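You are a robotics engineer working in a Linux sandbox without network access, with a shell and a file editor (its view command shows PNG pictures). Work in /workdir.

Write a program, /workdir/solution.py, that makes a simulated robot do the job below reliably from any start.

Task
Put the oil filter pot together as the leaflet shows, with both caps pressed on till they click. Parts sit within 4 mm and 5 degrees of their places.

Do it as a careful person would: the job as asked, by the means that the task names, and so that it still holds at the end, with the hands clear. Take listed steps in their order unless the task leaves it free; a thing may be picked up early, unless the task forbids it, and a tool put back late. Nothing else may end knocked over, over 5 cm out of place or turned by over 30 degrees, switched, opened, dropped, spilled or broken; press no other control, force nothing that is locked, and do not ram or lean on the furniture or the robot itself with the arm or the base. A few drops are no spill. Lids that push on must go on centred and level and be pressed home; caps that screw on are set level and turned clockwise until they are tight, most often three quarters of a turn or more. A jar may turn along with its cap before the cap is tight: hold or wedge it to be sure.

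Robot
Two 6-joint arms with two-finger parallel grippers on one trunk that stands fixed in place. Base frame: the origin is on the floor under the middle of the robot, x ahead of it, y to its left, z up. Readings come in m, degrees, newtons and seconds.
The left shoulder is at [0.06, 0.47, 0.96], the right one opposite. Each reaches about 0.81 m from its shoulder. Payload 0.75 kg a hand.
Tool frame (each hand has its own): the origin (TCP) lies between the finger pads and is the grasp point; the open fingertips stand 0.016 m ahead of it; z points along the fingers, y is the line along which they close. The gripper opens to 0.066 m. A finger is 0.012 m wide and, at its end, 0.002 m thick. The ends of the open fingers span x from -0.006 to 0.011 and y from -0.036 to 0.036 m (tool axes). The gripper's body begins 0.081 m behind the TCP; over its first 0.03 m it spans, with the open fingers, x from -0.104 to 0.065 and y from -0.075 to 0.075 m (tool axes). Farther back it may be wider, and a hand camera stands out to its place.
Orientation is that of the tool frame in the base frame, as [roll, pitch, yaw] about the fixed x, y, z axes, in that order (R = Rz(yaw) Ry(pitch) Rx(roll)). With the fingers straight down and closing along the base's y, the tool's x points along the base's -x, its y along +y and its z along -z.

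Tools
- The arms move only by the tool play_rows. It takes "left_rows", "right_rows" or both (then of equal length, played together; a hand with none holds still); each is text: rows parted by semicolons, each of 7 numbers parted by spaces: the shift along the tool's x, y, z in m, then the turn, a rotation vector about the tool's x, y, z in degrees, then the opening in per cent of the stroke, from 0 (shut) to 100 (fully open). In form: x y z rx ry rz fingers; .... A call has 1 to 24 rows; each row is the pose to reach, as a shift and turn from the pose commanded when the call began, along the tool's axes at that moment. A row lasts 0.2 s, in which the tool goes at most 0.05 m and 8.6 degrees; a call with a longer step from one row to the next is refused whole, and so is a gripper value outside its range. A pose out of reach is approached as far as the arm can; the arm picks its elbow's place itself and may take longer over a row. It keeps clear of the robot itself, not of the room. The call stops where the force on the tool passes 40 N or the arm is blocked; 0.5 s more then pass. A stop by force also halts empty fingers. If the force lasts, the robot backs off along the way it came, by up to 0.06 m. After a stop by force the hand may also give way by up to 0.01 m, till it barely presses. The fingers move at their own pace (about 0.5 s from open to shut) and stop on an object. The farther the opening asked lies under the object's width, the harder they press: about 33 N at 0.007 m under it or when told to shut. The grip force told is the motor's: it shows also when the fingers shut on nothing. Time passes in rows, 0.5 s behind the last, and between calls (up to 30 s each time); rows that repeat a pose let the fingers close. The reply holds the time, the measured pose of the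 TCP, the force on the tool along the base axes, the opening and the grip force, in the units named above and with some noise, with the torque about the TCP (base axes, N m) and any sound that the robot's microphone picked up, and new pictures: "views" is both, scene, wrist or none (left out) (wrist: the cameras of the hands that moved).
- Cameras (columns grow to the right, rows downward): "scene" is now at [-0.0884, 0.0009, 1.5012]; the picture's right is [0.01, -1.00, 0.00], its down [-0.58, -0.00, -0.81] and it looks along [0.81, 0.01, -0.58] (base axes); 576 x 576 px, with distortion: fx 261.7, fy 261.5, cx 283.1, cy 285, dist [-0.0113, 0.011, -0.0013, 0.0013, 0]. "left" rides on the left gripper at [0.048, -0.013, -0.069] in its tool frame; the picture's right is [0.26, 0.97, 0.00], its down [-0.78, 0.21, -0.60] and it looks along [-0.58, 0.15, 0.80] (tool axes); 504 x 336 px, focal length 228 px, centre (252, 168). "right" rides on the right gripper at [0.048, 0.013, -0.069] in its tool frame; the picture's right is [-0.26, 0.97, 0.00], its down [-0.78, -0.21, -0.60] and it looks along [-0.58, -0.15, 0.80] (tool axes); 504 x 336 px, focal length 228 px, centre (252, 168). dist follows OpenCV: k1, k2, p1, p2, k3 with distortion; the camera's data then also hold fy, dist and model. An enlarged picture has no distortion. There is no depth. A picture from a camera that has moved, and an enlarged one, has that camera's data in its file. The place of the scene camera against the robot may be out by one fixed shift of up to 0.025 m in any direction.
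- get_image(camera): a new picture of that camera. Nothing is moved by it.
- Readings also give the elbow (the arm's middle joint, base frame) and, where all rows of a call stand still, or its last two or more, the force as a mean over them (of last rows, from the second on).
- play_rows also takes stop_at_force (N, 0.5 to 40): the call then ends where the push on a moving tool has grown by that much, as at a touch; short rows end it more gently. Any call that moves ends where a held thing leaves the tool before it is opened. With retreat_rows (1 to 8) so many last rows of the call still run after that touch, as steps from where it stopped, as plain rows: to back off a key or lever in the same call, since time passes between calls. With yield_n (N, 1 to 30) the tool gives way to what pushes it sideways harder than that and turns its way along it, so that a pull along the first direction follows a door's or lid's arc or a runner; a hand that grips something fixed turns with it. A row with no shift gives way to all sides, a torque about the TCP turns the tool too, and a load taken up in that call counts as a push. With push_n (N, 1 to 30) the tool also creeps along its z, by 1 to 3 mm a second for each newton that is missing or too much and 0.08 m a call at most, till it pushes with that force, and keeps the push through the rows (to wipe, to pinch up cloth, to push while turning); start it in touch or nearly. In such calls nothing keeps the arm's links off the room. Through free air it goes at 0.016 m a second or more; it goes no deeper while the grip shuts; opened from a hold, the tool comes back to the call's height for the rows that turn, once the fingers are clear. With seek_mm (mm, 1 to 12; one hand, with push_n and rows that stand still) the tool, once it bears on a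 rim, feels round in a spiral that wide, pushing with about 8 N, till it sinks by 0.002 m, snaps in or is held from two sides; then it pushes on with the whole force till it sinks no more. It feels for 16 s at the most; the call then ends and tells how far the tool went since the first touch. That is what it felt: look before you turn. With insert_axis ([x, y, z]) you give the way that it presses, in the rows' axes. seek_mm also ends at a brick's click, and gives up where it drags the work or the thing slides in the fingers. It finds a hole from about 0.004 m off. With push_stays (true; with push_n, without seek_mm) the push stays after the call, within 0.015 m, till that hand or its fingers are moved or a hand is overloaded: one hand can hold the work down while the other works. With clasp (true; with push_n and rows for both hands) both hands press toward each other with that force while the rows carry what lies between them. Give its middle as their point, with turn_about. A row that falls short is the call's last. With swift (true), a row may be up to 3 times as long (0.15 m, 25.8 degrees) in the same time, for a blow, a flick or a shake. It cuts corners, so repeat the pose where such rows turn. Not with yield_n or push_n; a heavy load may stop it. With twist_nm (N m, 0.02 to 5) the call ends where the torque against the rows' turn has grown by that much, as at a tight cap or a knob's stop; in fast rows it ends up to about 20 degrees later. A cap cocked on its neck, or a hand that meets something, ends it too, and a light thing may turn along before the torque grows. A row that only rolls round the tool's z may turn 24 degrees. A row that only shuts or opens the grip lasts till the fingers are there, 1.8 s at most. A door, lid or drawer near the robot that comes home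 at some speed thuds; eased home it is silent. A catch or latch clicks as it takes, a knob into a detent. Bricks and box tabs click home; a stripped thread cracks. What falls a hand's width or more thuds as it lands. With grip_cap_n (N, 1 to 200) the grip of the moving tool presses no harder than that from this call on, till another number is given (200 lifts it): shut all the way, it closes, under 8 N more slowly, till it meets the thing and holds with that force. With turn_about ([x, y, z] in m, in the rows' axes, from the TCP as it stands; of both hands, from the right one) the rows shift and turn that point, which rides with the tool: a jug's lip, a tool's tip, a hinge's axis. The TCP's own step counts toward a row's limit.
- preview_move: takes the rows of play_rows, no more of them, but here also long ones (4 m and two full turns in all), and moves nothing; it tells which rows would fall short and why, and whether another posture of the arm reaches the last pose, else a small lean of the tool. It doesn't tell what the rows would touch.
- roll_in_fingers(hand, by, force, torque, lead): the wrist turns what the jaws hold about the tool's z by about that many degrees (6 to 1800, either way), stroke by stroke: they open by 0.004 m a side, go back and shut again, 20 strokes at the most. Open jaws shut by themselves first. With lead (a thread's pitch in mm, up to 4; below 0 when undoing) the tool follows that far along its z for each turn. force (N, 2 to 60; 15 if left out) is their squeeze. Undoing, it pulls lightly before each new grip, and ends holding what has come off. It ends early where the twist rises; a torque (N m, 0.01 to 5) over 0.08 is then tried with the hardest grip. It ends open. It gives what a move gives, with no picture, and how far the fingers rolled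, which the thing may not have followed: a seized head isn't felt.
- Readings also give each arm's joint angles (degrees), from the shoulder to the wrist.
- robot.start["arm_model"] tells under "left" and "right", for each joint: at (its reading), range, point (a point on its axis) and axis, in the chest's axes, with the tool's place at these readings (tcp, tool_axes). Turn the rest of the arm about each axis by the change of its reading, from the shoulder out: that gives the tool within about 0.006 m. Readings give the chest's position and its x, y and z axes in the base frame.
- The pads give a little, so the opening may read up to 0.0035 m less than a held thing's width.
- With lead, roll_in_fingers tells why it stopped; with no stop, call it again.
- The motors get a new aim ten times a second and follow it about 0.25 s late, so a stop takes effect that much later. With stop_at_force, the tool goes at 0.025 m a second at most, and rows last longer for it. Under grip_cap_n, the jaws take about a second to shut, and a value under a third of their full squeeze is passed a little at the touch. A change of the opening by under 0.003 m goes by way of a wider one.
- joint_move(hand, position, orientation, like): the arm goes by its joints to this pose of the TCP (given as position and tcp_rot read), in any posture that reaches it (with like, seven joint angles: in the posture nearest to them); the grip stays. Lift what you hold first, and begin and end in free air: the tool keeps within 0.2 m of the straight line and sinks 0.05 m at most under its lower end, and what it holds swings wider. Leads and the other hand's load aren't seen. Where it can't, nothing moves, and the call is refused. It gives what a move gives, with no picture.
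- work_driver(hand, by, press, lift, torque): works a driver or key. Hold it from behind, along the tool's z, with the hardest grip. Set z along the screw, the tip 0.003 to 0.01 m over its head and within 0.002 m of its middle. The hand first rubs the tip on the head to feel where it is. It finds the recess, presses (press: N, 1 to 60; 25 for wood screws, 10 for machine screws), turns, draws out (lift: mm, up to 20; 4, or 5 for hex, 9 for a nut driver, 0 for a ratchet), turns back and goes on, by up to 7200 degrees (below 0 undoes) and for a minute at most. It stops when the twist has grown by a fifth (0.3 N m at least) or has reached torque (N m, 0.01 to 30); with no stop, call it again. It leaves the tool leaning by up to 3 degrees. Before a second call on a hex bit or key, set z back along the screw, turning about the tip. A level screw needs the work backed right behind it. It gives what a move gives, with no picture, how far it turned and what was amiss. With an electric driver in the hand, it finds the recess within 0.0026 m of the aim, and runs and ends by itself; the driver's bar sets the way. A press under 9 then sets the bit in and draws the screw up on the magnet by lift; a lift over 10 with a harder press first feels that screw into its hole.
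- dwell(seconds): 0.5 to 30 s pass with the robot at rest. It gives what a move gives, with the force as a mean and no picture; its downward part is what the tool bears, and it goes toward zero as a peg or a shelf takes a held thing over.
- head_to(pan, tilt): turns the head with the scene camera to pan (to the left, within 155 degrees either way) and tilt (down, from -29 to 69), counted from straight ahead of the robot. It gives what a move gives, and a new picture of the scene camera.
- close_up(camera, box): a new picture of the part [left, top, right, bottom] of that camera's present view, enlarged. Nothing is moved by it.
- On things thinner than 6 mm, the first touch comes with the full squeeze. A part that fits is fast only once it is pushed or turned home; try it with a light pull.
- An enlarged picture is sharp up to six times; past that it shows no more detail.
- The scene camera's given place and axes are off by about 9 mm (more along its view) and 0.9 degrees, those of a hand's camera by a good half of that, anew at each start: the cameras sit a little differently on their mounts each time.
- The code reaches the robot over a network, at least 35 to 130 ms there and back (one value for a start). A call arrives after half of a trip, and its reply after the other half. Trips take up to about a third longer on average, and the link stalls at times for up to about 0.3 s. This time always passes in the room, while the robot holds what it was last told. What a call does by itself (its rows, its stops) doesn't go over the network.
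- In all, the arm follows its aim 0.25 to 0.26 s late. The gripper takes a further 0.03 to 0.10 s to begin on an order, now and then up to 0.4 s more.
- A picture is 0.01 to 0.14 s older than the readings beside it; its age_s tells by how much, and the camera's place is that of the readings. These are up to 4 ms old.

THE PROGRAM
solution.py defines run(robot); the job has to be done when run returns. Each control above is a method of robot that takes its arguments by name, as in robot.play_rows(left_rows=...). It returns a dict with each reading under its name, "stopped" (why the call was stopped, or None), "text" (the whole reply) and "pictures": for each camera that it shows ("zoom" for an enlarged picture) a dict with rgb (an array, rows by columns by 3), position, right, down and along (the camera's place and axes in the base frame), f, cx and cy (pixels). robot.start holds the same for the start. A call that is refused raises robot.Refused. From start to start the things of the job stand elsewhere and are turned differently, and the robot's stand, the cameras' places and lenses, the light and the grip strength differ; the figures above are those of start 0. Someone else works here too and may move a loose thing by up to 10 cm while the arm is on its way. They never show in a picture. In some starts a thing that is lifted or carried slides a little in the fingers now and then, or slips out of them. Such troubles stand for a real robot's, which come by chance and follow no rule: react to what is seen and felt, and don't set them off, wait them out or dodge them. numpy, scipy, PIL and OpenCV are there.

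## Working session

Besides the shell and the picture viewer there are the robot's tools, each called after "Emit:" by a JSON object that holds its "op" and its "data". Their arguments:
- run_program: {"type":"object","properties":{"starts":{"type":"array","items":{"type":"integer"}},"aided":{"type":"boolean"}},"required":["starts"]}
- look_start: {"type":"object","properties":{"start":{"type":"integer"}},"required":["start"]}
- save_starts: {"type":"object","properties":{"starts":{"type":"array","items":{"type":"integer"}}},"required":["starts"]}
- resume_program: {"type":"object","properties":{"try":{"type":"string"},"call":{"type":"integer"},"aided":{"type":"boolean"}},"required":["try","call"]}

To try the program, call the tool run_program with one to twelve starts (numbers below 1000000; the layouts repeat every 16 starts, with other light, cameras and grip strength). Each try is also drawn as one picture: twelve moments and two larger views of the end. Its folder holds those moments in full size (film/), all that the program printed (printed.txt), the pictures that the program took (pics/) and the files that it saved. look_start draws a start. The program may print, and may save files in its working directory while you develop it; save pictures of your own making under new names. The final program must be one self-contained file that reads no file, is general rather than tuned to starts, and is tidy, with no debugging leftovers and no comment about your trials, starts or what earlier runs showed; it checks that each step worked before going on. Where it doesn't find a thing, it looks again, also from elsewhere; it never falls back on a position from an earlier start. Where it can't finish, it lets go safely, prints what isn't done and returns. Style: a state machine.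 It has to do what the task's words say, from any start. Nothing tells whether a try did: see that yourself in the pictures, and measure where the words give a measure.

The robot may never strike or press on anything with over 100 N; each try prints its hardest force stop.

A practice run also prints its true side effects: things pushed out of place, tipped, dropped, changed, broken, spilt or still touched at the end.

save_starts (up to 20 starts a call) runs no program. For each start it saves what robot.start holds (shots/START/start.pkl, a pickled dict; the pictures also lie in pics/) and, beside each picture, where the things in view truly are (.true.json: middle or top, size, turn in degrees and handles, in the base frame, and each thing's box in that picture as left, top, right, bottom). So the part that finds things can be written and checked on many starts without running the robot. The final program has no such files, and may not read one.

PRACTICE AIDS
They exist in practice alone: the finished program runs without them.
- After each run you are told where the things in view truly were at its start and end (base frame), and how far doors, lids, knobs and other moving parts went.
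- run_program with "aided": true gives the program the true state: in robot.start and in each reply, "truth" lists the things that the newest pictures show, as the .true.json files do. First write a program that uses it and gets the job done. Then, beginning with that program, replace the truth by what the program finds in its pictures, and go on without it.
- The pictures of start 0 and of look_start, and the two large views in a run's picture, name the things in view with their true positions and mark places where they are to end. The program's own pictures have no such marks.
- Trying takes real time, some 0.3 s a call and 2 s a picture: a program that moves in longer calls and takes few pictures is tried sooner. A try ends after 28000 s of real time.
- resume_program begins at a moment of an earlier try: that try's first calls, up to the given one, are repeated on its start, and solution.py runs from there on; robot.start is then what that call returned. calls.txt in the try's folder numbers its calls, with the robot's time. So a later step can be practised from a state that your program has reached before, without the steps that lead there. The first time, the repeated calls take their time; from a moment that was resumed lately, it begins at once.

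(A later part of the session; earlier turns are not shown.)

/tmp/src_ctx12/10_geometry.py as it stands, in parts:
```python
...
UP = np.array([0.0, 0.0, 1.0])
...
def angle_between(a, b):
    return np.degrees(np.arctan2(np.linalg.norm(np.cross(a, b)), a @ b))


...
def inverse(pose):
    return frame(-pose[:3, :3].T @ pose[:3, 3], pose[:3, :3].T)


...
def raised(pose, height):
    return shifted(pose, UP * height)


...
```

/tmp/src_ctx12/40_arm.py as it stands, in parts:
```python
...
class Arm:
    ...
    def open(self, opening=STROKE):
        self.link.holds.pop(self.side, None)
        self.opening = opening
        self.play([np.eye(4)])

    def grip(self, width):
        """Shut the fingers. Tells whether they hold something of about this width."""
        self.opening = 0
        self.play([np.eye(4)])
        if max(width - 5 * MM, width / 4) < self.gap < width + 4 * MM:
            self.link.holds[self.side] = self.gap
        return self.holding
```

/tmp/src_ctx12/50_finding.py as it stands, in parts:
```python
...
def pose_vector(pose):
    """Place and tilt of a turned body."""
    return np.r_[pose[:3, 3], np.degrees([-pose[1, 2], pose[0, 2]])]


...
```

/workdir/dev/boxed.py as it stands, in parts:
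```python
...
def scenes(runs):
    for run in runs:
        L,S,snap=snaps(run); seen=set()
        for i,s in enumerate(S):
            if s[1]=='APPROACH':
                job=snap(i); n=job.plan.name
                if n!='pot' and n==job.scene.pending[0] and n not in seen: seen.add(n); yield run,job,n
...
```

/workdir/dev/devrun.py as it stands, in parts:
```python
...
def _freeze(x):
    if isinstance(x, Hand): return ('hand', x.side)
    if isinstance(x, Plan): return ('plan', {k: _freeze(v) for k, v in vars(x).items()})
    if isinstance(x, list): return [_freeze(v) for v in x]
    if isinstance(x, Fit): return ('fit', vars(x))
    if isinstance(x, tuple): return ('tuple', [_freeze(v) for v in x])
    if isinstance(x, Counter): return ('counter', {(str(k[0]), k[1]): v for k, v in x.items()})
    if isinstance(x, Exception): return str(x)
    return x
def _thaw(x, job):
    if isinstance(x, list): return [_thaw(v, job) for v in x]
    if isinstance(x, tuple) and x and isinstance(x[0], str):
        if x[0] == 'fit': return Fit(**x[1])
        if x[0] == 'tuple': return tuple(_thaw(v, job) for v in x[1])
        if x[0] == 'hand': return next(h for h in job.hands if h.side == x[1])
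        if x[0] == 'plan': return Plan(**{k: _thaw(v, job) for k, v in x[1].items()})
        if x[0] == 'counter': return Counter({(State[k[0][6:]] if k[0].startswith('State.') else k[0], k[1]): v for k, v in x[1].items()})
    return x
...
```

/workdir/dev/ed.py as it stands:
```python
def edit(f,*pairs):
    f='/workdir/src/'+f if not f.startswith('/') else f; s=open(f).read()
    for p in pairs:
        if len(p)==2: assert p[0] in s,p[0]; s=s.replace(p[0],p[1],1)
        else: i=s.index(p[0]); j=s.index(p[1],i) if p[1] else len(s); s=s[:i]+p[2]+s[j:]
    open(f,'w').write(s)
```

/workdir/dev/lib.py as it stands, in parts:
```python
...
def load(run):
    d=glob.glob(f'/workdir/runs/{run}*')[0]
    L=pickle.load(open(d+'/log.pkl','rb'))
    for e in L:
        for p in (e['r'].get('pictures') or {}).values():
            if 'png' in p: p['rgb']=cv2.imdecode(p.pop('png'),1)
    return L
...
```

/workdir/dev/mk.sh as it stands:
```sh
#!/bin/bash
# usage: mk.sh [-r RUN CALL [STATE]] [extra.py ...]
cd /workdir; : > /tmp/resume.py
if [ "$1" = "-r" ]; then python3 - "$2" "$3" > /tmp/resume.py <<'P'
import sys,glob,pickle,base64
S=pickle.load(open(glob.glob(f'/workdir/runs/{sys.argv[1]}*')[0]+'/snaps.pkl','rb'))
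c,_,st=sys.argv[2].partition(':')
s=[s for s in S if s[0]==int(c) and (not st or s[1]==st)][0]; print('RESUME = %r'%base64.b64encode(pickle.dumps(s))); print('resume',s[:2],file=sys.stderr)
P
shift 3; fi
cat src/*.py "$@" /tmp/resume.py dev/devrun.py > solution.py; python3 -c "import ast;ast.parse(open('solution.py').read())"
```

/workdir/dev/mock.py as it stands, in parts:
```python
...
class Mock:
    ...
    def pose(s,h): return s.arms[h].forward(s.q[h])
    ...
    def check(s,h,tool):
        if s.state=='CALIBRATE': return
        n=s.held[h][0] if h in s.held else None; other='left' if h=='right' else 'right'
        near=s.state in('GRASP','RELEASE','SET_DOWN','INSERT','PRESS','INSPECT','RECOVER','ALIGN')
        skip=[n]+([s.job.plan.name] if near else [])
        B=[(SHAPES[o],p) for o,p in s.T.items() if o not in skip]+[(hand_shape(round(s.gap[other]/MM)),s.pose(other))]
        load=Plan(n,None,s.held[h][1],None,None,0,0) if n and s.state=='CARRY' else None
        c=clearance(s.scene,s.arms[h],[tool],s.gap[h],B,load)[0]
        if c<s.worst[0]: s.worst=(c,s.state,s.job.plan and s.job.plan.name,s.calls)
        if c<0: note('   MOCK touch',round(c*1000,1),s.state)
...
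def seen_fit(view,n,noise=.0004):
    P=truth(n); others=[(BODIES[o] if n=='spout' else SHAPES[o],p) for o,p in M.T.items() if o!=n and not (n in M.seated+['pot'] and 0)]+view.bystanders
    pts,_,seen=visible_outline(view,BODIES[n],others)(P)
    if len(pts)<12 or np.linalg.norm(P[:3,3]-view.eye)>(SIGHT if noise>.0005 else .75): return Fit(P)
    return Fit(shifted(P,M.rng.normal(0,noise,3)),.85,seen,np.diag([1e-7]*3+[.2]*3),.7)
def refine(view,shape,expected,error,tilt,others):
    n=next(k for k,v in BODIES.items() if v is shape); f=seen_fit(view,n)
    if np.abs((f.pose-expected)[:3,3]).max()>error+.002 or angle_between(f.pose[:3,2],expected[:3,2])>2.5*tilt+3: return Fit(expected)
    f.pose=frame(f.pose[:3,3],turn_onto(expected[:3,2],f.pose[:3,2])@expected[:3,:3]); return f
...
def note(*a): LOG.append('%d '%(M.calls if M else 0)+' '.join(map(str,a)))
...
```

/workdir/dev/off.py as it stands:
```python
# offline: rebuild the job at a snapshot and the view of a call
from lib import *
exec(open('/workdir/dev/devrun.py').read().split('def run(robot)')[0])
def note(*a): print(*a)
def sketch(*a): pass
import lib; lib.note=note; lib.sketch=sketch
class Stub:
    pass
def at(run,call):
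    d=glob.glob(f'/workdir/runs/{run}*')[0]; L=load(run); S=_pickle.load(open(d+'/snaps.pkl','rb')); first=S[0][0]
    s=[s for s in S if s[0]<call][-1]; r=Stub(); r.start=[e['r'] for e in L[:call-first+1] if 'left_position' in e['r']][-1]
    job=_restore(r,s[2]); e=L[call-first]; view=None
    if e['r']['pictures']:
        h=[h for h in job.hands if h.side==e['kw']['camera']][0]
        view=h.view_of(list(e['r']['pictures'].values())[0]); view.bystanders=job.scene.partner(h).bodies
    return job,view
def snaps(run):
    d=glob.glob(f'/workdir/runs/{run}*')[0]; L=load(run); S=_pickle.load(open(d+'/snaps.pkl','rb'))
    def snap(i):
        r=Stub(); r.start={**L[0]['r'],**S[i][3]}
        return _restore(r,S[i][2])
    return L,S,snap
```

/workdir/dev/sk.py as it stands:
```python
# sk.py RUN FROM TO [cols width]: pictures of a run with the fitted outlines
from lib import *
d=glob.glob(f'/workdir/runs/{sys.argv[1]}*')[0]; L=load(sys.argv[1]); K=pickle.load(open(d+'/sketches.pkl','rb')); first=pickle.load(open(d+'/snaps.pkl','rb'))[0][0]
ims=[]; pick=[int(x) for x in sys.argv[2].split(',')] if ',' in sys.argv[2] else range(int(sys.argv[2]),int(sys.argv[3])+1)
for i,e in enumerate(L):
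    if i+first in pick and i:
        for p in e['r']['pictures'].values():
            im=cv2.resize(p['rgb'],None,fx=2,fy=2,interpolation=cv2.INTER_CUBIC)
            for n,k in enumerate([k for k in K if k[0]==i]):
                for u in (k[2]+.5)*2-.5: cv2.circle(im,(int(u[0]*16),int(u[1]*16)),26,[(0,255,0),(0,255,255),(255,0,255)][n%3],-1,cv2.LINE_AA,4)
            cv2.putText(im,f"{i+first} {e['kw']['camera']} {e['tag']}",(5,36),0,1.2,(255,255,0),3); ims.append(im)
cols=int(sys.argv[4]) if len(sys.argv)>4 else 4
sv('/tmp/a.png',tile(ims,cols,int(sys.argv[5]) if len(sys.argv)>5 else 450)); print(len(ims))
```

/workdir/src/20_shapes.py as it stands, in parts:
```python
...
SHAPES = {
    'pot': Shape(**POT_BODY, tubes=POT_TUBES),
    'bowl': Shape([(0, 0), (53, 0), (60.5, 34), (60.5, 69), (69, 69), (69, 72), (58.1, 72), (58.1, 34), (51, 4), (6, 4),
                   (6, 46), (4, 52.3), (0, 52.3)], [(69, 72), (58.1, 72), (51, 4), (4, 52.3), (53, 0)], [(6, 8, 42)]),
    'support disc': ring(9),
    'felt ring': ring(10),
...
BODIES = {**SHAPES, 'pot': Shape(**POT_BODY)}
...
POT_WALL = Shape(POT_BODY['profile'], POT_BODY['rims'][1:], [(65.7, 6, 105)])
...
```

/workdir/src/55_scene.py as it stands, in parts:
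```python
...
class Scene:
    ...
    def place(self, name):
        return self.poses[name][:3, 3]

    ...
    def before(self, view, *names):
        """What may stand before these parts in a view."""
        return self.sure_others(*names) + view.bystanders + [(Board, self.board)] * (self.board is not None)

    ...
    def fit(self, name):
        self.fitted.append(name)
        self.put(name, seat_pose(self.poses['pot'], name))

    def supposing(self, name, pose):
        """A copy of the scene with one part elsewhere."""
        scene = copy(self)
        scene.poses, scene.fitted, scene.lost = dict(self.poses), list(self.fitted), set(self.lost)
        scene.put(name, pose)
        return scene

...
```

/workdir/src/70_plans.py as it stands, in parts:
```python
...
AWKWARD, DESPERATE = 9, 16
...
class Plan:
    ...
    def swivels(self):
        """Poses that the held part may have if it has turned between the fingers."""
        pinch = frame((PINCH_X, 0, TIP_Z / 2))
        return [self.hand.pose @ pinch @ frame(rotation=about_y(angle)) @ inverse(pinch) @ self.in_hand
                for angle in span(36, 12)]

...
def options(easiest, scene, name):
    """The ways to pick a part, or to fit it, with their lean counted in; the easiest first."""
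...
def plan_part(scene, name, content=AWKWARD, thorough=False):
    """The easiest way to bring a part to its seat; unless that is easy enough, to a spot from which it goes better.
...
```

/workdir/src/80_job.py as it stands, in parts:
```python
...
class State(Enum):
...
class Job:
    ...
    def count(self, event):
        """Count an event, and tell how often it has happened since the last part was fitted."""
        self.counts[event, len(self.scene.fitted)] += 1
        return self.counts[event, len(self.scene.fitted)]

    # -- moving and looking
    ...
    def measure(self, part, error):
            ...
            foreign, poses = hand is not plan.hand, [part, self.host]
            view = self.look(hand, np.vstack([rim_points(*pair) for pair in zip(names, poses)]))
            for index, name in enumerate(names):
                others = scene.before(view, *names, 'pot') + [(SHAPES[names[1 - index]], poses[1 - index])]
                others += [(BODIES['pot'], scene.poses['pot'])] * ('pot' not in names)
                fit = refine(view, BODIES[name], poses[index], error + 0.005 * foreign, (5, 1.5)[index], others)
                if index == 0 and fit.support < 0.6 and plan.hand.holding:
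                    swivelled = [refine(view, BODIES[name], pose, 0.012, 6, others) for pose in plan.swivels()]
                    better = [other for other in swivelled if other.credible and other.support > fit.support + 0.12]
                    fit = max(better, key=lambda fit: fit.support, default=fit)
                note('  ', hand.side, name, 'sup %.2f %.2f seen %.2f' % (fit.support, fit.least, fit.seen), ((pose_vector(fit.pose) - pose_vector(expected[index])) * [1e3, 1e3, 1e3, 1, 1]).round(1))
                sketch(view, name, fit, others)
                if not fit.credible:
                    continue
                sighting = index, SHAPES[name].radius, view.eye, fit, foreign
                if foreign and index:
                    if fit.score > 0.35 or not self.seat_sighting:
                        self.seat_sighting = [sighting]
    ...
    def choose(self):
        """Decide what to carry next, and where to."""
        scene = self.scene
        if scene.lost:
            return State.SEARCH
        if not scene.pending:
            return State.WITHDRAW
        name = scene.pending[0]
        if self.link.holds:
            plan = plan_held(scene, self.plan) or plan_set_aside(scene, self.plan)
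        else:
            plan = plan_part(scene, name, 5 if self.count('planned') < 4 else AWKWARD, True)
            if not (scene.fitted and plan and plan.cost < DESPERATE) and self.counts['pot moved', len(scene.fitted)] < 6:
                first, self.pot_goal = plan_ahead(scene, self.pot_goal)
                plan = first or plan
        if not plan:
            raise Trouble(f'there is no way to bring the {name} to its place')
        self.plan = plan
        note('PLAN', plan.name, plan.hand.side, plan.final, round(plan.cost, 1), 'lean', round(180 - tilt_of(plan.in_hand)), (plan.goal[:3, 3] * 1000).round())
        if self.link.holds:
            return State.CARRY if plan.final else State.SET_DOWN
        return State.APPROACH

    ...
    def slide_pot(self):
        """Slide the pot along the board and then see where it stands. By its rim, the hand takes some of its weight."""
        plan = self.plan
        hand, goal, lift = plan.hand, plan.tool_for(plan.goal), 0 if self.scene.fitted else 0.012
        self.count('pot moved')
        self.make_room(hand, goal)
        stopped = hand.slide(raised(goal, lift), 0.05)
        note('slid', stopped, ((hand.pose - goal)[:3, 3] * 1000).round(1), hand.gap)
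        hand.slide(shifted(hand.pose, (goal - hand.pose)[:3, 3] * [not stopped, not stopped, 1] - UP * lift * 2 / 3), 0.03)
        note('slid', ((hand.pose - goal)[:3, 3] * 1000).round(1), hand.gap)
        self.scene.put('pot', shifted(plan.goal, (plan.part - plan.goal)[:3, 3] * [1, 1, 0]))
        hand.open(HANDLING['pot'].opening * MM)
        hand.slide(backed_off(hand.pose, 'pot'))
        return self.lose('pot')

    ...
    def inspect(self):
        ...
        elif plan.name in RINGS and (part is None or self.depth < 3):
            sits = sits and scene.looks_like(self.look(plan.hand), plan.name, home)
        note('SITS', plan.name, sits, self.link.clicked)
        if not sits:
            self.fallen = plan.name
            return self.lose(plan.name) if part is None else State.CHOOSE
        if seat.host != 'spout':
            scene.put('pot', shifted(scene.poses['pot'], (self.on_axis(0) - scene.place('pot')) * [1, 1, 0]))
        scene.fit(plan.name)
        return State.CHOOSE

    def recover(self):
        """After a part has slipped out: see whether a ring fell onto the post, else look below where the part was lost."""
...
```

```bash
cd /workdir && tail -4 /tmp/b1.txt; head -40 runs/039_start34/notes.txt | cut -c1-200; grep "PLAN\|ECC\|SITS" runs/039_start34/notes.txt; cd dev; python3 - <<'P'
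from lib import *
L=load('039_start34'); 
for c,e in enumerate(L[:24]):
    r=e['r']
    t=[(x['name'][-6:],x['centre'],x['yaw'],x['tilt']) for x in r.get('truth') or [] if x['name'] in('oil filter pot','filter bowl')]
    print(c,e['tag'],r.get('right_position'),r.get('right_ft_force'),r.get('right_finger_gap'),r.get('heard'),t)
P
```

```text
036_start32 spout cap [442. 129. 926.] pot [452. 231.] 70 => spout cap r 16.5/50 [407.   9.] 0 (2s) | spout cap l 1.7/10 [488. 330.] 70 (1s)
036_start42 spout cap [647.  43. 914.] pot [459.  64.] 114 => NONE 47s
036_start42 spout cap [625.  34. 914.] pot [459.  64.] 114 => NONE 36s
036_start42 spout cap [606.  53. 914.] pot [459.  64.] 114 => NONE 37s
112 == CHOOSE 0s cpu 1
112 PLAN pot right False 2.7 lean 35 [356. 169. 926.]
112 == APPROACH 11s cpu 12
112 go right 1 21
114 closely right bowl [ 4.   6.4 -0.5 -0.1  0.2]
114 == GRASP 33s cpu 13
119 down False [-0.3  0.3 -0.5] 0.0138 True
119 == SLIDE_POT 46s cpu 13
119 go left 1 9
121 slid None [ 17.6 -11.    0.5] 0.0138
122 slid [ 5.8 -2.6  0.8] 0.0138
124 == CHOOSE 112s cpu 13
124 == SEARCH 112s cpu 13
124 search pot left 0.68 0.87 [0.4  0.16 1.06]
124 go left 1 19
127 closely left bowl [ 0.  -0.1 -0.2  0.   0.1]
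127 face left True
127 go left 1 16
129 spout 80 0.66 0.02
129 == CHOOSE 136s cpu 20
129 PLAN clamp cap left True 2.5 lean 25 [ 363.  159. 1026.]
129 == APPROACH 139s cpu 22
129 go right 1 9
130 go left 2 -3
132 closely left clamp cap [-3.1 -1.3 -1.6  0.4 -0.8]
132 == GRASP 172s cpu 24
137 down False [-1.1  1.3 -3.4] 0.0325 True
137 lift [ 8. 14.]
138 == CARRY 185s cpu 24
138 go left 3 0
140 == ALIGN 213s cpu 24
141    left clamp cap sup 0.83 0.59 seen 0.61 [ 1.2  1.  -0.  -0.2 -1.3]
141    left bowl sup 0.89 0.79 seen 0.25 [-2.6  2.7 -5.8 -0.2  0.2]
141 measured [0, 1] [-4.1  0.2  0. ] 149.1 2.2
144    left clamp cap sup 0.86 0.42 seen 0.61 [ 0.7  0.3  0.5  0.2 -0.1]
144    left bowl sup 0.91 0.88 seen 0.29 [ 0.1  0.6  0.   0.5 -0.2]
144 measured [0, 1] [-0.3  0.3  0. ] 115.7 0.2
144 == INSERT 221s cpu 25
145 inserted False 100.2 94 [6.3, -3.3, 5.4] [-1.2 -1.7 -0. ] False
145 == PRESS 228s cpu 25
112 PLAN pot right False 2.7 lean 35 [356. 169. 926.]
129 PLAN clamp cap left True 2.5 lean 25 [ 363.  159. 1026.]
152 SITS clamp cap True True
152 PLAN strainer left True 3.8 lean 40 [ 360.  163. 1043.]
155 PLAN strainer left True 3.5 lean 40 [ 360.  163. 1043.]
178 ECC strainer [ 1.8  0.9 -0.1] [(0.9, 0.86, 0.78), (0.72, 0.64, 0.43)] [-0.11 -0.81  0.58]
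180 ECC strainer [ 0.6 -0.  -0. ] [(0.86, 0.84, 0.78), (0.71, 0.65, 0.43)] [-0.11 -0.81  0.58]
185 SITS strainer True False
185 PLAN lid right False 2.1 lean 5 [352. -26. 926.]
198 PLAN lid left True 1.5 lean 15 [ 359.  163. 1052.]
202 PLAN lid left True 1.1 lean 15 [ 359.  163. 1052.]
227 ECC lid [-0.3  1.4 -0. ] [(0.82, 0.72, 0.93), (0.8, 0.73, 0.48)] [-0.34 -0.76  0.55]
229 ECC lid [-0.5  1.2 -0.4] [(0.82, 0.71, 0.93), (0.82, 0.79, 0.49)] [-0.34 -0.76  0.55]
231 ECC lid [ 0.2 -0.7 -0.5] [(0.82, 0.73, 0.93), (0.82, 0.8, 0.48)] [-0.34 -0.77  0.55]
236 SITS lid True False
236 PLAN spout cap left True 1.3 lean 0 [ 378.  265. 1031.]
262 SITS spout cap True True
0 None [0.2812, -0.0788, 1.2549] [0.9, -0.5, 0.1] 0.066 None [('er pot', [0.408, 0.077, 0.988], -90.0, 0), ('r bowl', [0.408, 0.078, 1.018], 78.0, 0)]
1 APPROACH [0.4027, -0.0492, 1.0847] [0.5, 0.9, 2.1] 0.066 None [('er pot', [0.408, 0.077, 0.988], -90.0, 0), ('r bowl', [0.408, 0.078, 1.018], 78.0, 0)]
2 APPROACH None None None None [('er pot', [0.408, 0.077, 0.988], -90.0, 0), ('r bowl', [0.408, 0.078, 1.018], 78.0, 0)]
3 GRASP [0.4039, -0.0386, 1.0812] [-4.5, -3.0, -1.6] 0.03 None [('er pot', [0.408, 0.077, 0.988], -90.0, 0), ('r bowl', [0.408, 0.078, 1.018], 78.0, 0)]
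4 GRASP [0.4057, -0.0308, 1.0683] [0.8, 0.6, 2.2] 0.03 None [('er pot', [0.408, 0.077, 0.988], -90.0, 0), ('r bowl', [0.408, 0.078, 1.018], 78.0, 0)]
5 GRASP [0.4043, -0.0243, 1.0415] [0.2, 0.2, 2.2] 0.03 None [('er pot', [0.408, 0.077, 0.988], -90.0, 0), ('r bowl', [0.408, 0.078, 1.018], 78.0, 0)]
6 GRASP [0.4041, -0.0232, 1.0374] [0.4, 0.0, 2.1] 0.03 None [('er pot', [0.408, 0.077, 0.988], -90.0, 0), ('r bowl', [0.408, 0.078, 1.018], 78.0, 0)]
7 GRASP [0.4047, -0.0236, 1.0372] [0.0, -0.2, 4.9] 0.0138 None [('er pot', [0.408, 0.077, 0.988], -91.0, 0), ('r bowl', [0.407, 0.078, 1.018], 77.0, 0)]
8 SLIDE_POT [0.4047, -0.0235, 1.0372] [0.9, -1.4, 5.6] 0.0138 None [('er pot', [0.408, 0.077, 0.988], -91.0, 0), ('r bowl', [0.408, 0.078, 1.018], 77.0, 0)]
9 SLIDE_POT [0.3683, 0.0593, 1.0383] [-1.3, -7.4, 1.2] 0.0138 None [('er pot', [0.378, 0.159, 0.988], -94.0, 0), ('r bowl', [0.378, 0.16, 1.018], 74.0, 0)]
10 SLIDE_POT [0.3563, 0.0676, 1.0386] [7.4, 2.5, 3.9] 0.0138 None [('er pot', [0.369, 0.167, 0.988], -96.0, 0), ('r bowl', [0.369, 0.168, 1.018], 72.0, 0)]
11 SLIDE_POT [0.3374, 0.0768, 1.0354] [0.4, -1.3, -1.7] 0.03 None [('er pot', [0.364, 0.169, 0.988], -100.0, 0), ('r bowl', [0.364, 0.17, 1.018], 68.0, 0)]
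12 SLIDE_POT [0.3305, 0.0628, 1.0887] [1.5, 1.6, -2.3] 0.0298 None [('er pot', [0.363, 0.169, 0.988], -101.0, 0), ('r bowl', [0.363, 0.169, 1.018], 67.0, 0)]
13 SEARCH [0.3306, 0.0625, 1.0903] [2.1, 2.6, -1.1] 0.0298 None [('er pot', [0.363, 0.169, 0.988], -101.0, 0), ('r bowl', [0.363, 0.169, 1.018], 67.0, 0)]
14 SEARCH None None None None [('er pot', [0.363, 0.169, 0.988], -101.0, 0), ('r bowl', [0.363, 0.169, 1.018], 67.0, 0)]
15 SEARCH None None None None [('er pot', [0.363, 0.169, 0.988], -101.0, 0), ('r bowl', [0.363, 0.169, 1.018], 67.0, 0)]
16 SEARCH [0.3306, 0.0621, 1.0925] [1.7, 1.9, -0.8] 0.0298 None [('er pot', [0.363, 0.169, 0.988], -101.0, 0), ('r bowl', [0.363, 0.169, 1.018], 67.0, 0)]
17 SEARCH None None None None [('er pot', [0.363, 0.169, 0.988], -101.0, 0), ('r bowl', [0.363, 0.169, 1.018], 67.0, 0)]
18 APPROACH [0.2889, -0.3626, 1.3248] [1.1, 0.5, 3.4] 0.0298 None [('er pot', [0.363, 0.169, 0.988], -101.0, 0), ('r bowl', [0.363, 0.169, 1.018], 67.0, 0)]
19 APPROACH [0.2895, -0.3632, 1.3243] [-0.7, 0.7, 1.0] 0.0298 None [('er pot', [0.363, 0.169, 0.988], -101.0, 0), ('r bowl', [0.363, 0.169, 1.018], 67.0, 0)]
20 APPROACH None None None None [('er pot', [0.363, 0.169, 0.988], -101.0, 0), ('r bowl', [0.363, 0.169, 1.018], 67.0, 0)]
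21 GRASP [0.2895, -0.3632, 1.3242] [-0.5, 0.7, 1.5] 0.0298 None [('er pot', [0.363, 0.169, 0.988], -101.0, 0), ('r bowl', [0.363, 0.169, 1.018], 67.0, 0)]
22 GRASP [0.2895, -0.3632, 1.3242] [0.5, 0.5, 1.6] 0.0298 None [('er pot', [0.363, 0.169, 0.988], -101.0, 0), ('r bowl', [0.363, 0.169, 1.018], 67.0, 0)]
23 GRASP [0.2895, -0.3632, 1.3241] [0.1, 1.0, 1.5] 0.0298 None [('er pot', [0.363, 0.169, 0.988], -101.0, 0), ('r bowl', [0.363, 0.169, 1.018], 67.0, 0)]
```

View /workdir/runs/039_start34/film.png

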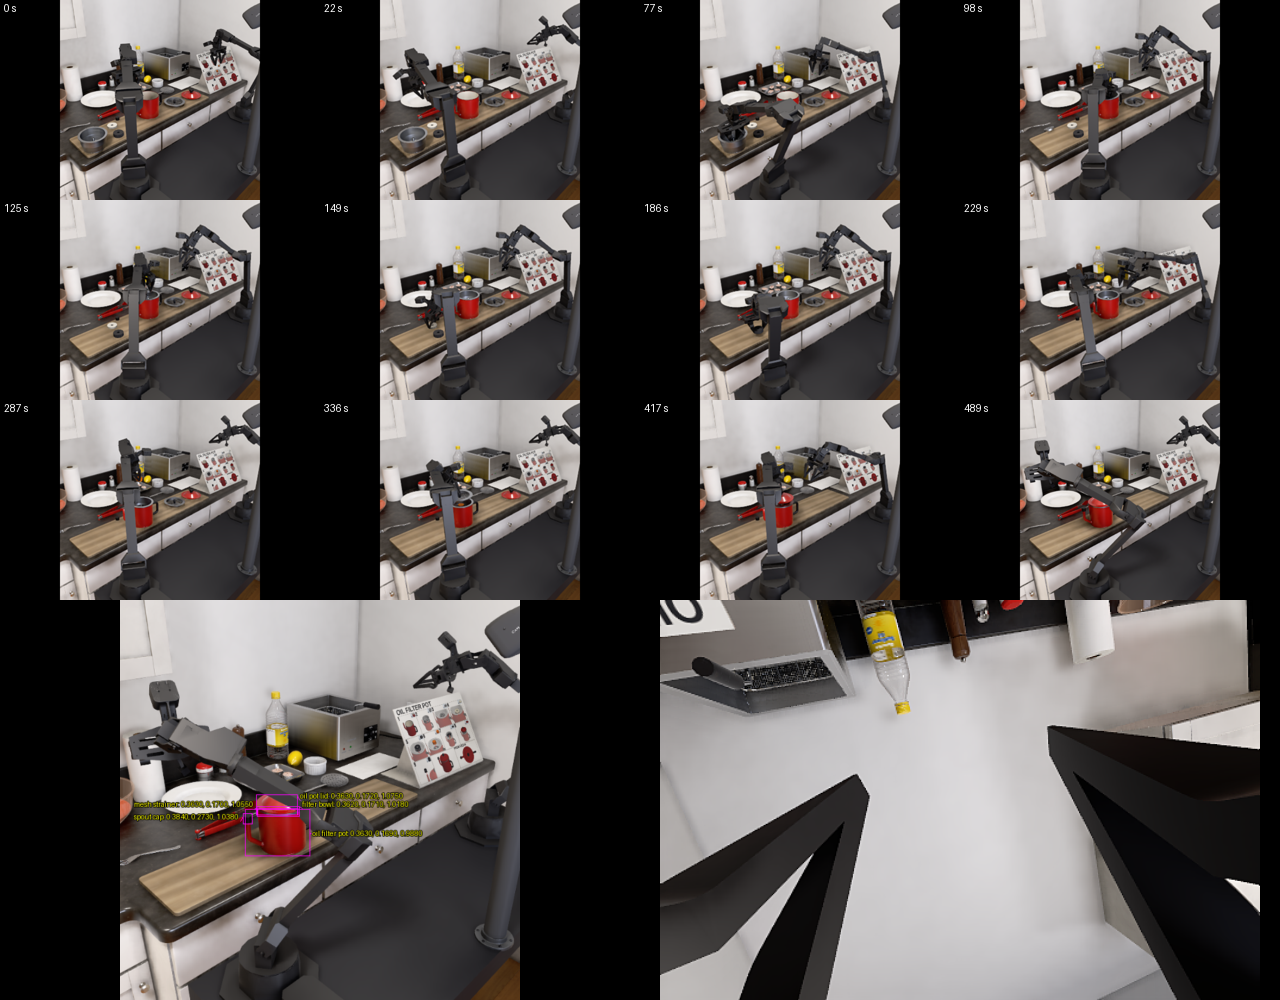

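```bash
cd /workdir/dev && export OMP_NUM_THREADS=1 OPENBLAS_NUM_THREADS=1 && cat > t.py <<'P'
from boxed import *
cases=pickle.load(open('/tmp/bad1.pkl','rb'))
for run,n,P,c in cases:
    if '42' not in run: continue
    job=[j for r,j,m in scenes([run]) if m==n][0]; sc=job.scene.supposing(n,P)
    print(job.scene.place(n).round(3), job.scene.board[:3,3].round(3), P[:3,3].round(3), [round(np.linalg.norm((P[:3,3]-h.shoulder)[:2]),3) for h in sc.hands])
    o=options(easiest_pick,sc.supposing('pot',raised(sc.poses['pot'],1)),n)
    print([(x.hand.side[0],round(x.cost,1),round(180-angle_between(x.grip[:3,2],UP))) for x in o[:6]])
P
python3 t.py
```

```text
[0.619 0.115 0.914] [0.492 0.079 0.926] [0.647 0.043 0.914] [0.726, 0.779]
[('l', 9.5, 45)]
[0.619 0.115 0.914] [0.492 0.079 0.926] [0.631 0.065 0.914] [0.7, 0.782]
[('l', 4.1, 40), ('l', 5.2, 45)]
[0.619 0.115 0.914] [0.492 0.079 0.926] [0.625 0.034 0.914] [0.714, 0.757]
[('l', 5.2, 45), ('l', 8.0, 40)]
[0.619 0.115 0.914] [0.492 0.079 0.926] [0.606 0.053 0.914] [0.687, 0.756]
[('l', 6.7, 45), ('l', 7.0, 40), ('l', 7.9, 35)]
```

```bash
cd /workdir/dev && export OMP_NUM_THREADS=1 OPENBLAS_NUM_THREADS=1 && python3 - <<'P'
from ed import edit
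edit('80_job.py', ("""        self.counts[event, len(self.scene.fitted)] += 1
        return self.counts[event, len(self.scene.fitted)]
""", """        self.counts[event] += 1
        return self.counts[event]
"""), ("""            plan = plan_part(scene, name, 5 if self.count('planned') < 4 else AWKWARD, True)
            if not (scene.fitted and plan and plan.cost < DESPERATE) and self.counts['pot moved', len(scene.fitted)] < 6:
""", """            plan = plan_part(scene, name, 5 if self.counts[name] < 3 else AWKWARD, True)
            if not (scene.fitted and plan and plan.cost < DESPERATE) and self.counts[State.SLIDE_POT] < 6:
"""), ("""        self.plan = plan
        note('PLAN'""", """        self.plan = plan
        self.count(plan.name)
        note('PLAN'"""), ("""        self.count('pot moved')
""", ""), ("""        scene.fit(plan.name)
        return State.CHOOSE
""", """        scene.fit(plan.name)
        self.counts.clear()
        return State.CHOOSE
"""), ("""        \"\"\"Decide what to carry next, and where to.\"\"\"
""", """        \"\"\"Decide what to carry next, and where to. The pot is moved before it is filled, or when a part is boxed in.\"\"\"
"""))
s=open('devrun.py').read()
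s=s.replace("{(str(k[0]), k[1]): v for k, v in x.items()}","{str(k): v for k, v in x.items()}")
s=s.replace("Counter({(State[k[0][6:]] if k[0].startswith('State.') else k[0], k[1]): v for k, v in x[1].items()})","Counter({State[k[6:]] if k.startswith('State.') else k: v for k, v in x[1].items() if isinstance(k, str)})")
open('devrun.py','w').write(s)
s=open('mock.py').read()
s=s.replace("    n=next(k for k,v in BODIES.items() if v is shape); f=seen_fit(view,n)","    n='pot' if shape is POT_WALL else next(k for k,v in BODIES.items() if v is shape); f=seen_fit(view,n)")
s=s.replace("near=s.state in('GRASP',","near=s.state in('CENTRE','GRASP',")
open('mock.py','w').write(s)
P
cd .. && dev/final.sh /tmp/f.py && python3 dev/lint.py /tmp/f.py; cd dev; (timeout 500 python3 mock.py 0 1 2:1 3:2 4:3 > /tmp/m1.txt 2>&1 &) ; timeout 500 python3 mock.py 5 6:1 7:2 8:3 9:4 ; sleep 10; cat /tmp/m1.txt
```

```text
2457 /tmp/f.py
unused arg distance points
5 0 {} OK sim 310s calls 151 pics 68 cpu 31 worst 2.9 ('RELEASE', 'support disc', 51) searches 1
6 1 {'lid': 'move', 'spout cap': 'slide', 'cartridge': 'slip'} OK sim 316s calls 158 pics 72 cpu 24 worst 3.4 ('PRESS', 'spout cap', 152) searches 2
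7 2 {'bowl': 'slide', 'felt ring': 'slide', 'support disc': 'slip', 'pot': 'move2', 'after': 5} OK sim 399s calls 184 pics 77 cpu 53 worst 2.6 ('RELEASE', 'felt ring', 75) searches 3
8 3 {'strainer': 'slide', 'cartridge': 'move', 'clamp cap': 'slip'} OK sim 311s calls 156 pics 75 cpu 31 worst 2.9 ('RELEASE', 'support disc', 49) searches 3
9 4 {'bowl': 'move', 'clamp cap': 'slide', 'felt ring': 'slide', 'pot': 'move2', 'after': 5} OK sim 392s calls 182 pics 79 cpu 49 worst 3.3 ('RELEASE', 'cartridge', 90) searches 3
0 0 {} OK sim 407s calls 204 pics 68 cpu 130 worst 1.0 ('GRASP', 'spout cap', 189) searches 1
1 0 {} OK sim 315s calls 153 pics 68 cpu 28 worst 3.9 ('PRESS', 'spout cap', 146) searches 1
2 1 {'clamp cap': 'slide', 'felt ring': 'move', 'support disc': 'move'} OK sim 294s calls 142 pics 71 cpu 21 worst 1.0 ('RELEASE', 'clamp cap', 86) searches 2
```

```bash
cd /workdir && awk '$1>=87 && $1<=112' runs/038_start36/notes.txt | cut -c1-170; awk '$1>=173 && $1<=190' runs/038_start33/notes.txt | cut -c1-170; cat /tmp/m1.txt; cd dev; python3 - <<'P'
from lib import *
L=load('038_start36'); 
for c in range(93,107):
    e=L[c]; r=e['r']
    t=[(x['centre'],x['tilt']) for x in r.get('truth') or [] if x['name'] in('charcoal cartridge',)]
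    print(c,e['tag'],r.get('left_position'),r.get('left_ft_force'),r.get('left_finger_gap'),r.get('stopped'),r.get('heard'),t)
P
```

```text
87    left felt ring sup 0.77 0.58 seen 0.44 [-0.8  0.1  2.2  0.   1.4]
87    left bowl sup 0.79 0.64 seen 0.57 [-0.3 -0.6  0.1 -0.  -0. ]
87 measured [0, 1] [ 0.5 -0.7  0. ] 70.6 1.4
87 after False
87 SITS felt ring True False
87 == CHOOSE 455s cpu 66
87 PLAN cartridge left True 5.2 lean 25 [ 471.   68. 1022.]
87 == APPROACH 458s cpu 69
87 go left 3 7
89 closely left cartridge [ 0.3  2.8  3.2 -0.2  2.3]
89 == GRASP 470s cpu 70
95 down False [-0.7 -0.1 -1.6] 0.0528 True
95 lift [11. 28.]
96 == CARRY 494s cpu 70
96 go left 3 -1
97 == ALIGN 506s cpu 70
98    left cartridge sup 0.62 0.60 seen 0.80 [ 0.6  0.8 -0.4  0.5 -0.3]
98    left bowl sup 0.76 0.58 seen 0.27 [ 0.5  0.5 -0.1 -0.7  0.4]
98 measured [0, 1] [-1.4  0.5  0. ] 137.0 1.5
101    left cartridge sup 0.67 0.66 seen 0.79 [-0.2 -0.7 -0.5 -0.9  1. ]
101    left bowl sup 0.75 0.63 seen 0.37 [-0.1  0.3 -0.3 -0.1 -0.1]
101 measured [0, 1] [-0.3  1.8 -0. ] 116.9 1.1
102 nudged [-1.  -0.3  0. ] 115.2
103    left cartridge sup 0.68 0.21 seen 0.62 [-3.5 -0.6  9.2 30.8 16.7]
103    left bowl sup 0.51 0.41 seen 0.46 [ 0.3 -0.   0.2 -0.1 -0.1]
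103 measured [0, 1] [ 2.5  1.4 -0. ] 124.5 33.2
103 == CHOOSE 522s cpu 72
103 PLAN cartridge left False 9 lean 58 [460. 254. 926.]
103 == SET_DOWN 523s cpu 74
103 go left 3 3
104 == RECOVER 543s cpu 74
104 DROPPED cartridge [458. 253. 952.] stopped in row 24 (left hand): the held thing left the tool; the commanded pose is now the measured one ['', '', '']
106 == CHOOSE 548s cpu 74
106 == SEARCH 548s cpu 74
106 search cartridge left 0.67 0.76 [0.46 0.26 0.95]
106 go left 1 3
109 closely left cartridge [-2.8  0.8  2.1 -0.4  0.6]
109 == CHOOSE 569s cpu 81
109 PLAN cartridge left True 4.7 lean 25 [ 471.   68. 1022.]
109 == APPROACH 571s cpu 83
109 go left 1 2
112 closely left cartridge [ 0.1  3.  -2.9  1.4 -0.8]
112 == GRASP 584s cpu 83
173 ECC strainer [ 0.2 -0.2  0. ] [(0.88, 0.86, 0.95), (0.76, 0.67, 0.42)] [-0.12  0.7   0.7 ]
173 after [ 0.0002 -0.0002  0.    ]
173 SITS strainer True False
173 == CHOOSE 782s cpu 96
173 PLAN lid right True 5.3 lean 45 [ 408.   68. 1050.]
173 == APPROACH 784s cpu 97
173 go right 2 3
176 closely right lid [-0.2 -3.4 -0.8  1.5 -0.4]
176 == GRASP 798s cpu 98
180 down False [ 0.4 -0.6  2. ] 0.0289 True
180 lift [10. 10.]
181 == CARRY 811s cpu 98
181 go right 2 2
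182 == RECOVER 820s cpu 99
182 DROPPED lid [ 459. -148. 1043.] stopped in row 17 (right hand): the held thing left the tool; the commanded pose is now the measured one ['']
184 == CHOOSE 823s cpu 99
184 == SEARCH 823s cpu 99
184 search lid right 0.66 0.8 [ 0.46 -0.14  0.98]
184 go right 1 21
187 closely right lid [ 0.1 -0.   0.4 -0.  -0.3]
187 == CHOOSE 848s cpu 110
187 PLAN lid right True 5.3 lean 45 [ 408.   68. 1050.]
187 == APPROACH 849s cpu 111
187 go right 1 16
189 closely right lid [-1.3 -0.9 -0.2 -0.1 -0.5]
189 == GRASP 854s cpu 112
0 0 {} OK sim 407s calls 204 pics 68 cpu 130 worst 1.0 ('GRASP', 'spout cap', 189) searches 1
1 0 {} OK sim 315s calls 153 pics 68 cpu 28 worst 3.9 ('PRESS', 'spout cap', 146) searches 1
2 1 {'clamp cap': 'slide', 'felt ring': 'move', 'support disc': 'move'} OK sim 294s calls 142 pics 71 cpu 21 worst 1.0 ('RELEASE', 'clamp cap', 86) searches 2
3 2 {'support disc': 'move', 'spout cap': 'slip', 'strainer': 'move', 'pot': 'move2', 'after': 4} OK sim 369s calls 192 pics 93 cpu 23 worst 4.0 ('PRESS', 'spout cap', 186) searches 4
93 GRASP [0.4597, 0.259, 0.9464] [0.9, 0.5, 1.4] 0.0656 None None [([0.458, 0.257, 0.935], 0)]
94 GRASP [0.458, 0.258, 0.9454] [1.1, 0.5, 2.7] 0.0658 None None [([0.458, 0.257, 0.935], 0)]
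95 GRASP [0.4579, 0.2581, 0.9452] [-0.4, -0.2, 1.8] 0.0528 None None [([0.458, 0.256, 0.935], 0)]
96 GRASP [0.4582, 0.2566, 0.9697] [0.0, -0.5, -2.6] 0.0528 None None [([0.458, 0.255, 0.96], 0)]
97 CARRY [0.4713, 0.0733, 1.0838] [-5.5, 4.2, -2.4] 0.0528 None None [([0.472, 0.072, 1.073], 1)]
98 ALIGN None None None None None [([0.472, 0.072, 1.073], 1)]
99 ALIGN [0.469, 0.0736, 1.0642] [6.0, -6.2, 3.3] 0.0528 None None [([0.469, 0.072, 1.054], 0)]
100 ALIGN [0.4703, 0.0732, 1.064] [5.9, -4.8, 2.2] 0.0528 None None [([0.471, 0.072, 1.053], 0)]
101 ALIGN None None None None None [([0.471, 0.072, 1.053], 0)]
102 ALIGN [0.471, 0.0752, 1.0623] [6.1, -4.3, 0.7] 0.0528 None None [([0.471, 0.074, 1.052], 0)]
103 ALIGN None None None None None [([0.471, 0.074, 1.052], 0)]
104 SET_DOWN [0.4568, 0.2635, 0.9631] [1.3, 0.5, -0.7] 0.0 stopped in row 24 (left hand): the held thing left the tool; the commanded pose is now the measured one None [([0.459, 0.227, 0.935], 0)]
105 RECOVER [0.4568, 0.2636, 0.9632] [-0.2, -0.3, -0.1] 0.066 None None [([0.459, 0.227, 0.935], 0)]
106 RECOVER [0.4552, 0.2622, 0.9987] [1.8, 0.0, -1.7] 0.066 None None [([0.459, 0.227, 0.935], 0)]
```

```bash
cd /workdir/dev && export OMP_NUM_THREADS=1 OPENBLAS_NUM_THREADS=1 && python3 sk.py 038_start36 98,101,103 0 3 500; cat > t.py <<'P'
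from off import *
job,view=at('038_start36',103); plan=job.plan; scene=job.scene
L=load('038_start36')
S=pickle.load(open('/workdir/runs/038_start36/sketches.pkl','rb'))
last=[s for s in S if s[0]==101 and s[1]=='cartridge'][0]
part=view.pose@inverse(last[4])@last[3]; plan.in_hand=inverse(plan.hand.pose)@part
host=[s for s in S if s[0]==101 and s[1]=='bowl'][0][3]
others=scene.before(view,'cartridge','bowl','pot')+[(SHAPES['bowl'],host),(BODIES['pot'],scene.poses['pot'])]
for e in (.004,.002):
    f=refine(view,BODIES['cartridge'],part,e,5,others); print(f.support,f.least,f.seen,((pose_vector(f.pose)-pose_vector(part))*[1e3,1e3,1e3,1,1]).round(1))
for p in plan.swivels():
    f=refine(view,BODIES['cartridge'],p,.012,6,others); print('  ',round(f.support,2),round(f.least,2),round(f.seen,2),((pose_vector(f.pose)-pose_vector(part))*[1e3,1e3,1e3,1,1]).round(1))
P
python3 t.py; grep -h " sup " ../runs/0[23]*/notes.txt | awk '{ if (match($0,/\[.*\]/)) { s=substr($0,RSTART+1,RLENGTH-2); n=split(s,a," "); if (a[4]^2+a[5]^2>64) print FILENAME, $0 } }' | head -30
```

```text
3
0.6198318110652294 0.5984716590979439 0.7936507936507936 [ 0.1 -0.2 -0.1 -0.1 -0. ]
0.6195914941780564 0.5989394115621096 0.7936507936507936 [ 0.1 -0.1 -0.1 -0.1 -0. ]
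   0.47 0.45 0.85 [  2.2  -4.8   0.  -28.  -15. ]
   0.46 0.41 0.83 [  1.9  -4.   -0.3 -24.6 -15.8]
   0.5 0.42 0.78 [-1.   2.3  6.3 -2.9 -3.6]
   0.61 0.59 0.79 [ 0.  -0.1 -0.1 -0.1  0.1]
   0.63 0.61 0.81 [ 0.  -0.  -0.1 -0.2  0.3]
   0.56 0.36 0.7 [ 7.1 -0.4  9.7 22.2 16.9]
   0.73 0.21 0.69 [-4.1 -0.2  9.3 30.6 16. ]
- 146    left cartridge sup 0.61 0.02 seen 0.80 [ 1.6  1.7 17.  19.3 11.5]
- 97    left cartridge sup 0.65 0.10 seen 0.74 [16.5 -4.5 10.7 17.3 10.1]
- 99    left cartridge sup 0.59 0.16 seen 0.78 [ 3.9 -8.4  8.2 26.4 14.4]
- 192    right lid sup 0.54 0.50 seen 0.63 [-14.6 -24.4   1.6 -25.4  20.7]
- 120    left cartridge sup 0.50 0.45 seen 0.74 [-8.   2.  14.7 12.1 21.8]
- 126    left cartridge sup 0.48 0.37 seen 0.85 [  1.1  -7.3   4.  -22.6 -25.1]
- 118    left cartridge sup 0.75 0.70 seen 0.56 [ -0.9  -1.3   2.5 -10.4  -0.5]
- 105    left cartridge sup 0.61 0.55 seen 0.73 [-0.8 -2.1  3.4 -8.6 -1.9]
- 130    left cartridge sup 0.70 0.63 seen 0.77 [-0.6 -2.4  1.3 -8.  -1.1]
- 161    left cartridge sup 0.71 0.65 seen 0.84 [-1.1  1.2  0.4  8.   4.3]
- 106    left cartridge sup 0.73 0.60 seen 0.67 [ 0.9 -2.8  1.9 -7.5 -3.5]
- 139    left cartridge sup 0.63 0.55 seen 0.59 [ 1.1 -0.1  1.6 -4.4 -8.3]
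- 140    left cartridge sup 0.84 0.78 seen 0.58 [ 1.6 -0.9  1.4 -4.8 -9.2]
- 103    left cartridge sup 0.68 0.21 seen 0.62 [-3.5 -0.6  9.2 30.8 16.7]
```

View /tmp/a.png

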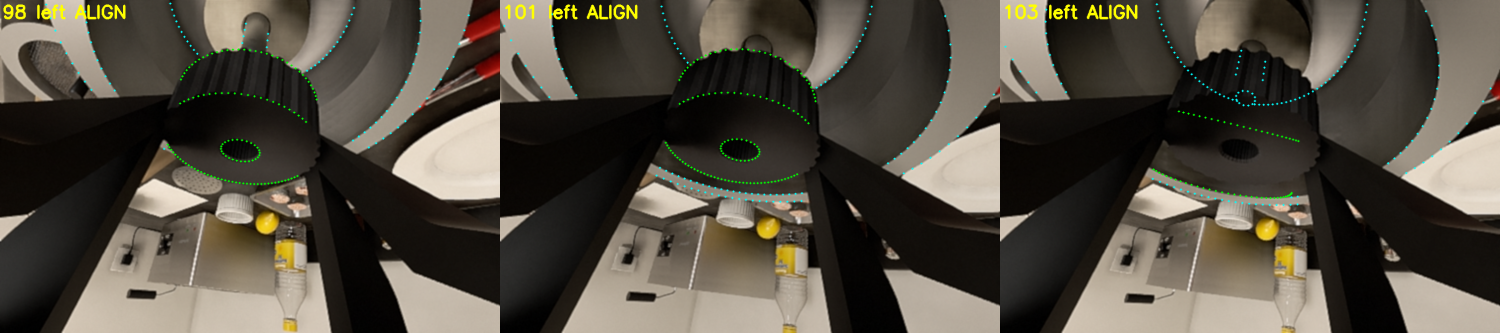

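```bash
cd /workdir/dev && export OMP_NUM_THREADS=1 OPENBLAS_NUM_THREADS=1 && grep -n "cartridge sup" ../runs/0[23]*/notes.txt | awk '{s=$6; l=$7; print s, l}' | sort -n | awk '{a[NR]=$0} END {print NR; for(i=1;i<=25;i++) printf "%s; ", a[i]; print ""; print a[int(NR/4)], "|", a[int(NR/2)]}'; grep -n " sup " ../runs/0[23]*/notes.txt | grep "192    right lid sup 0.54\|120    left cartridge sup 0.50\|126    left cartridge sup 0.48\|146    left cartridge sup 0.61\|97    left cartridge sup 0.65 0.10"; python3 - <<'P'
from ed import edit
edit('80_job.py', ("""                    better = [other for other in swivelled if other.credible and other.support > fit.support + 0.12]
""", """                    better = [other for other in swivelled if other.credible and other.least > max(fit.least + 0.1, 0.4)
                              and other.support > fit.support + 0.12]
"""))
P
```

```text
165
0.02 seen; 0.10 seen; 0.16 seen; 0.21 seen; 0.26 seen; 0.27 seen; 0.30 seen; 0.30 seen; 0.36 seen; 0.36 seen; 0.37 seen; 0.37 seen; 0.38 seen; 0.38 seen; 0.41 seen; 0.41 seen; 0.42 seen; 0.42 seen; 0.45 seen; 0.45 seen; 0.45 seen; 0.45 seen; 0.45 seen; 0.45 seen; 0.46 seen; 
0.50 seen | 0.59 seen
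../runs/022_start0/notes.txt:140:146    left cartridge sup 0.61 0.02 seen 0.80 [ 1.6  1.7 17.  19.3 11.5]
../runs/024_start4/notes.txt:102:97    left cartridge sup 0.65 0.10 seen 0.74 [16.5 -4.5 10.7 17.3 10.1]
../runs/024_start4/notes.txt:226:192    right lid sup 0.54 0.50 seen 0.63 [-14.6 -24.4   1.6 -25.4  20.7]
../runs/026_start7/notes.txt:130:120    left cartridge sup 0.50 0.45 seen 0.74 [-8.   2.  14.7 12.1 21.8]
../runs/026_start7/notes.txt:141:126    left cartridge sup 0.48 0.37 seen 0.85 [  1.1  -7.3   4.  -22.6 -25.1]
```

```bash
cd /workdir && dev/mk.sh
```

```text
(no output)
```

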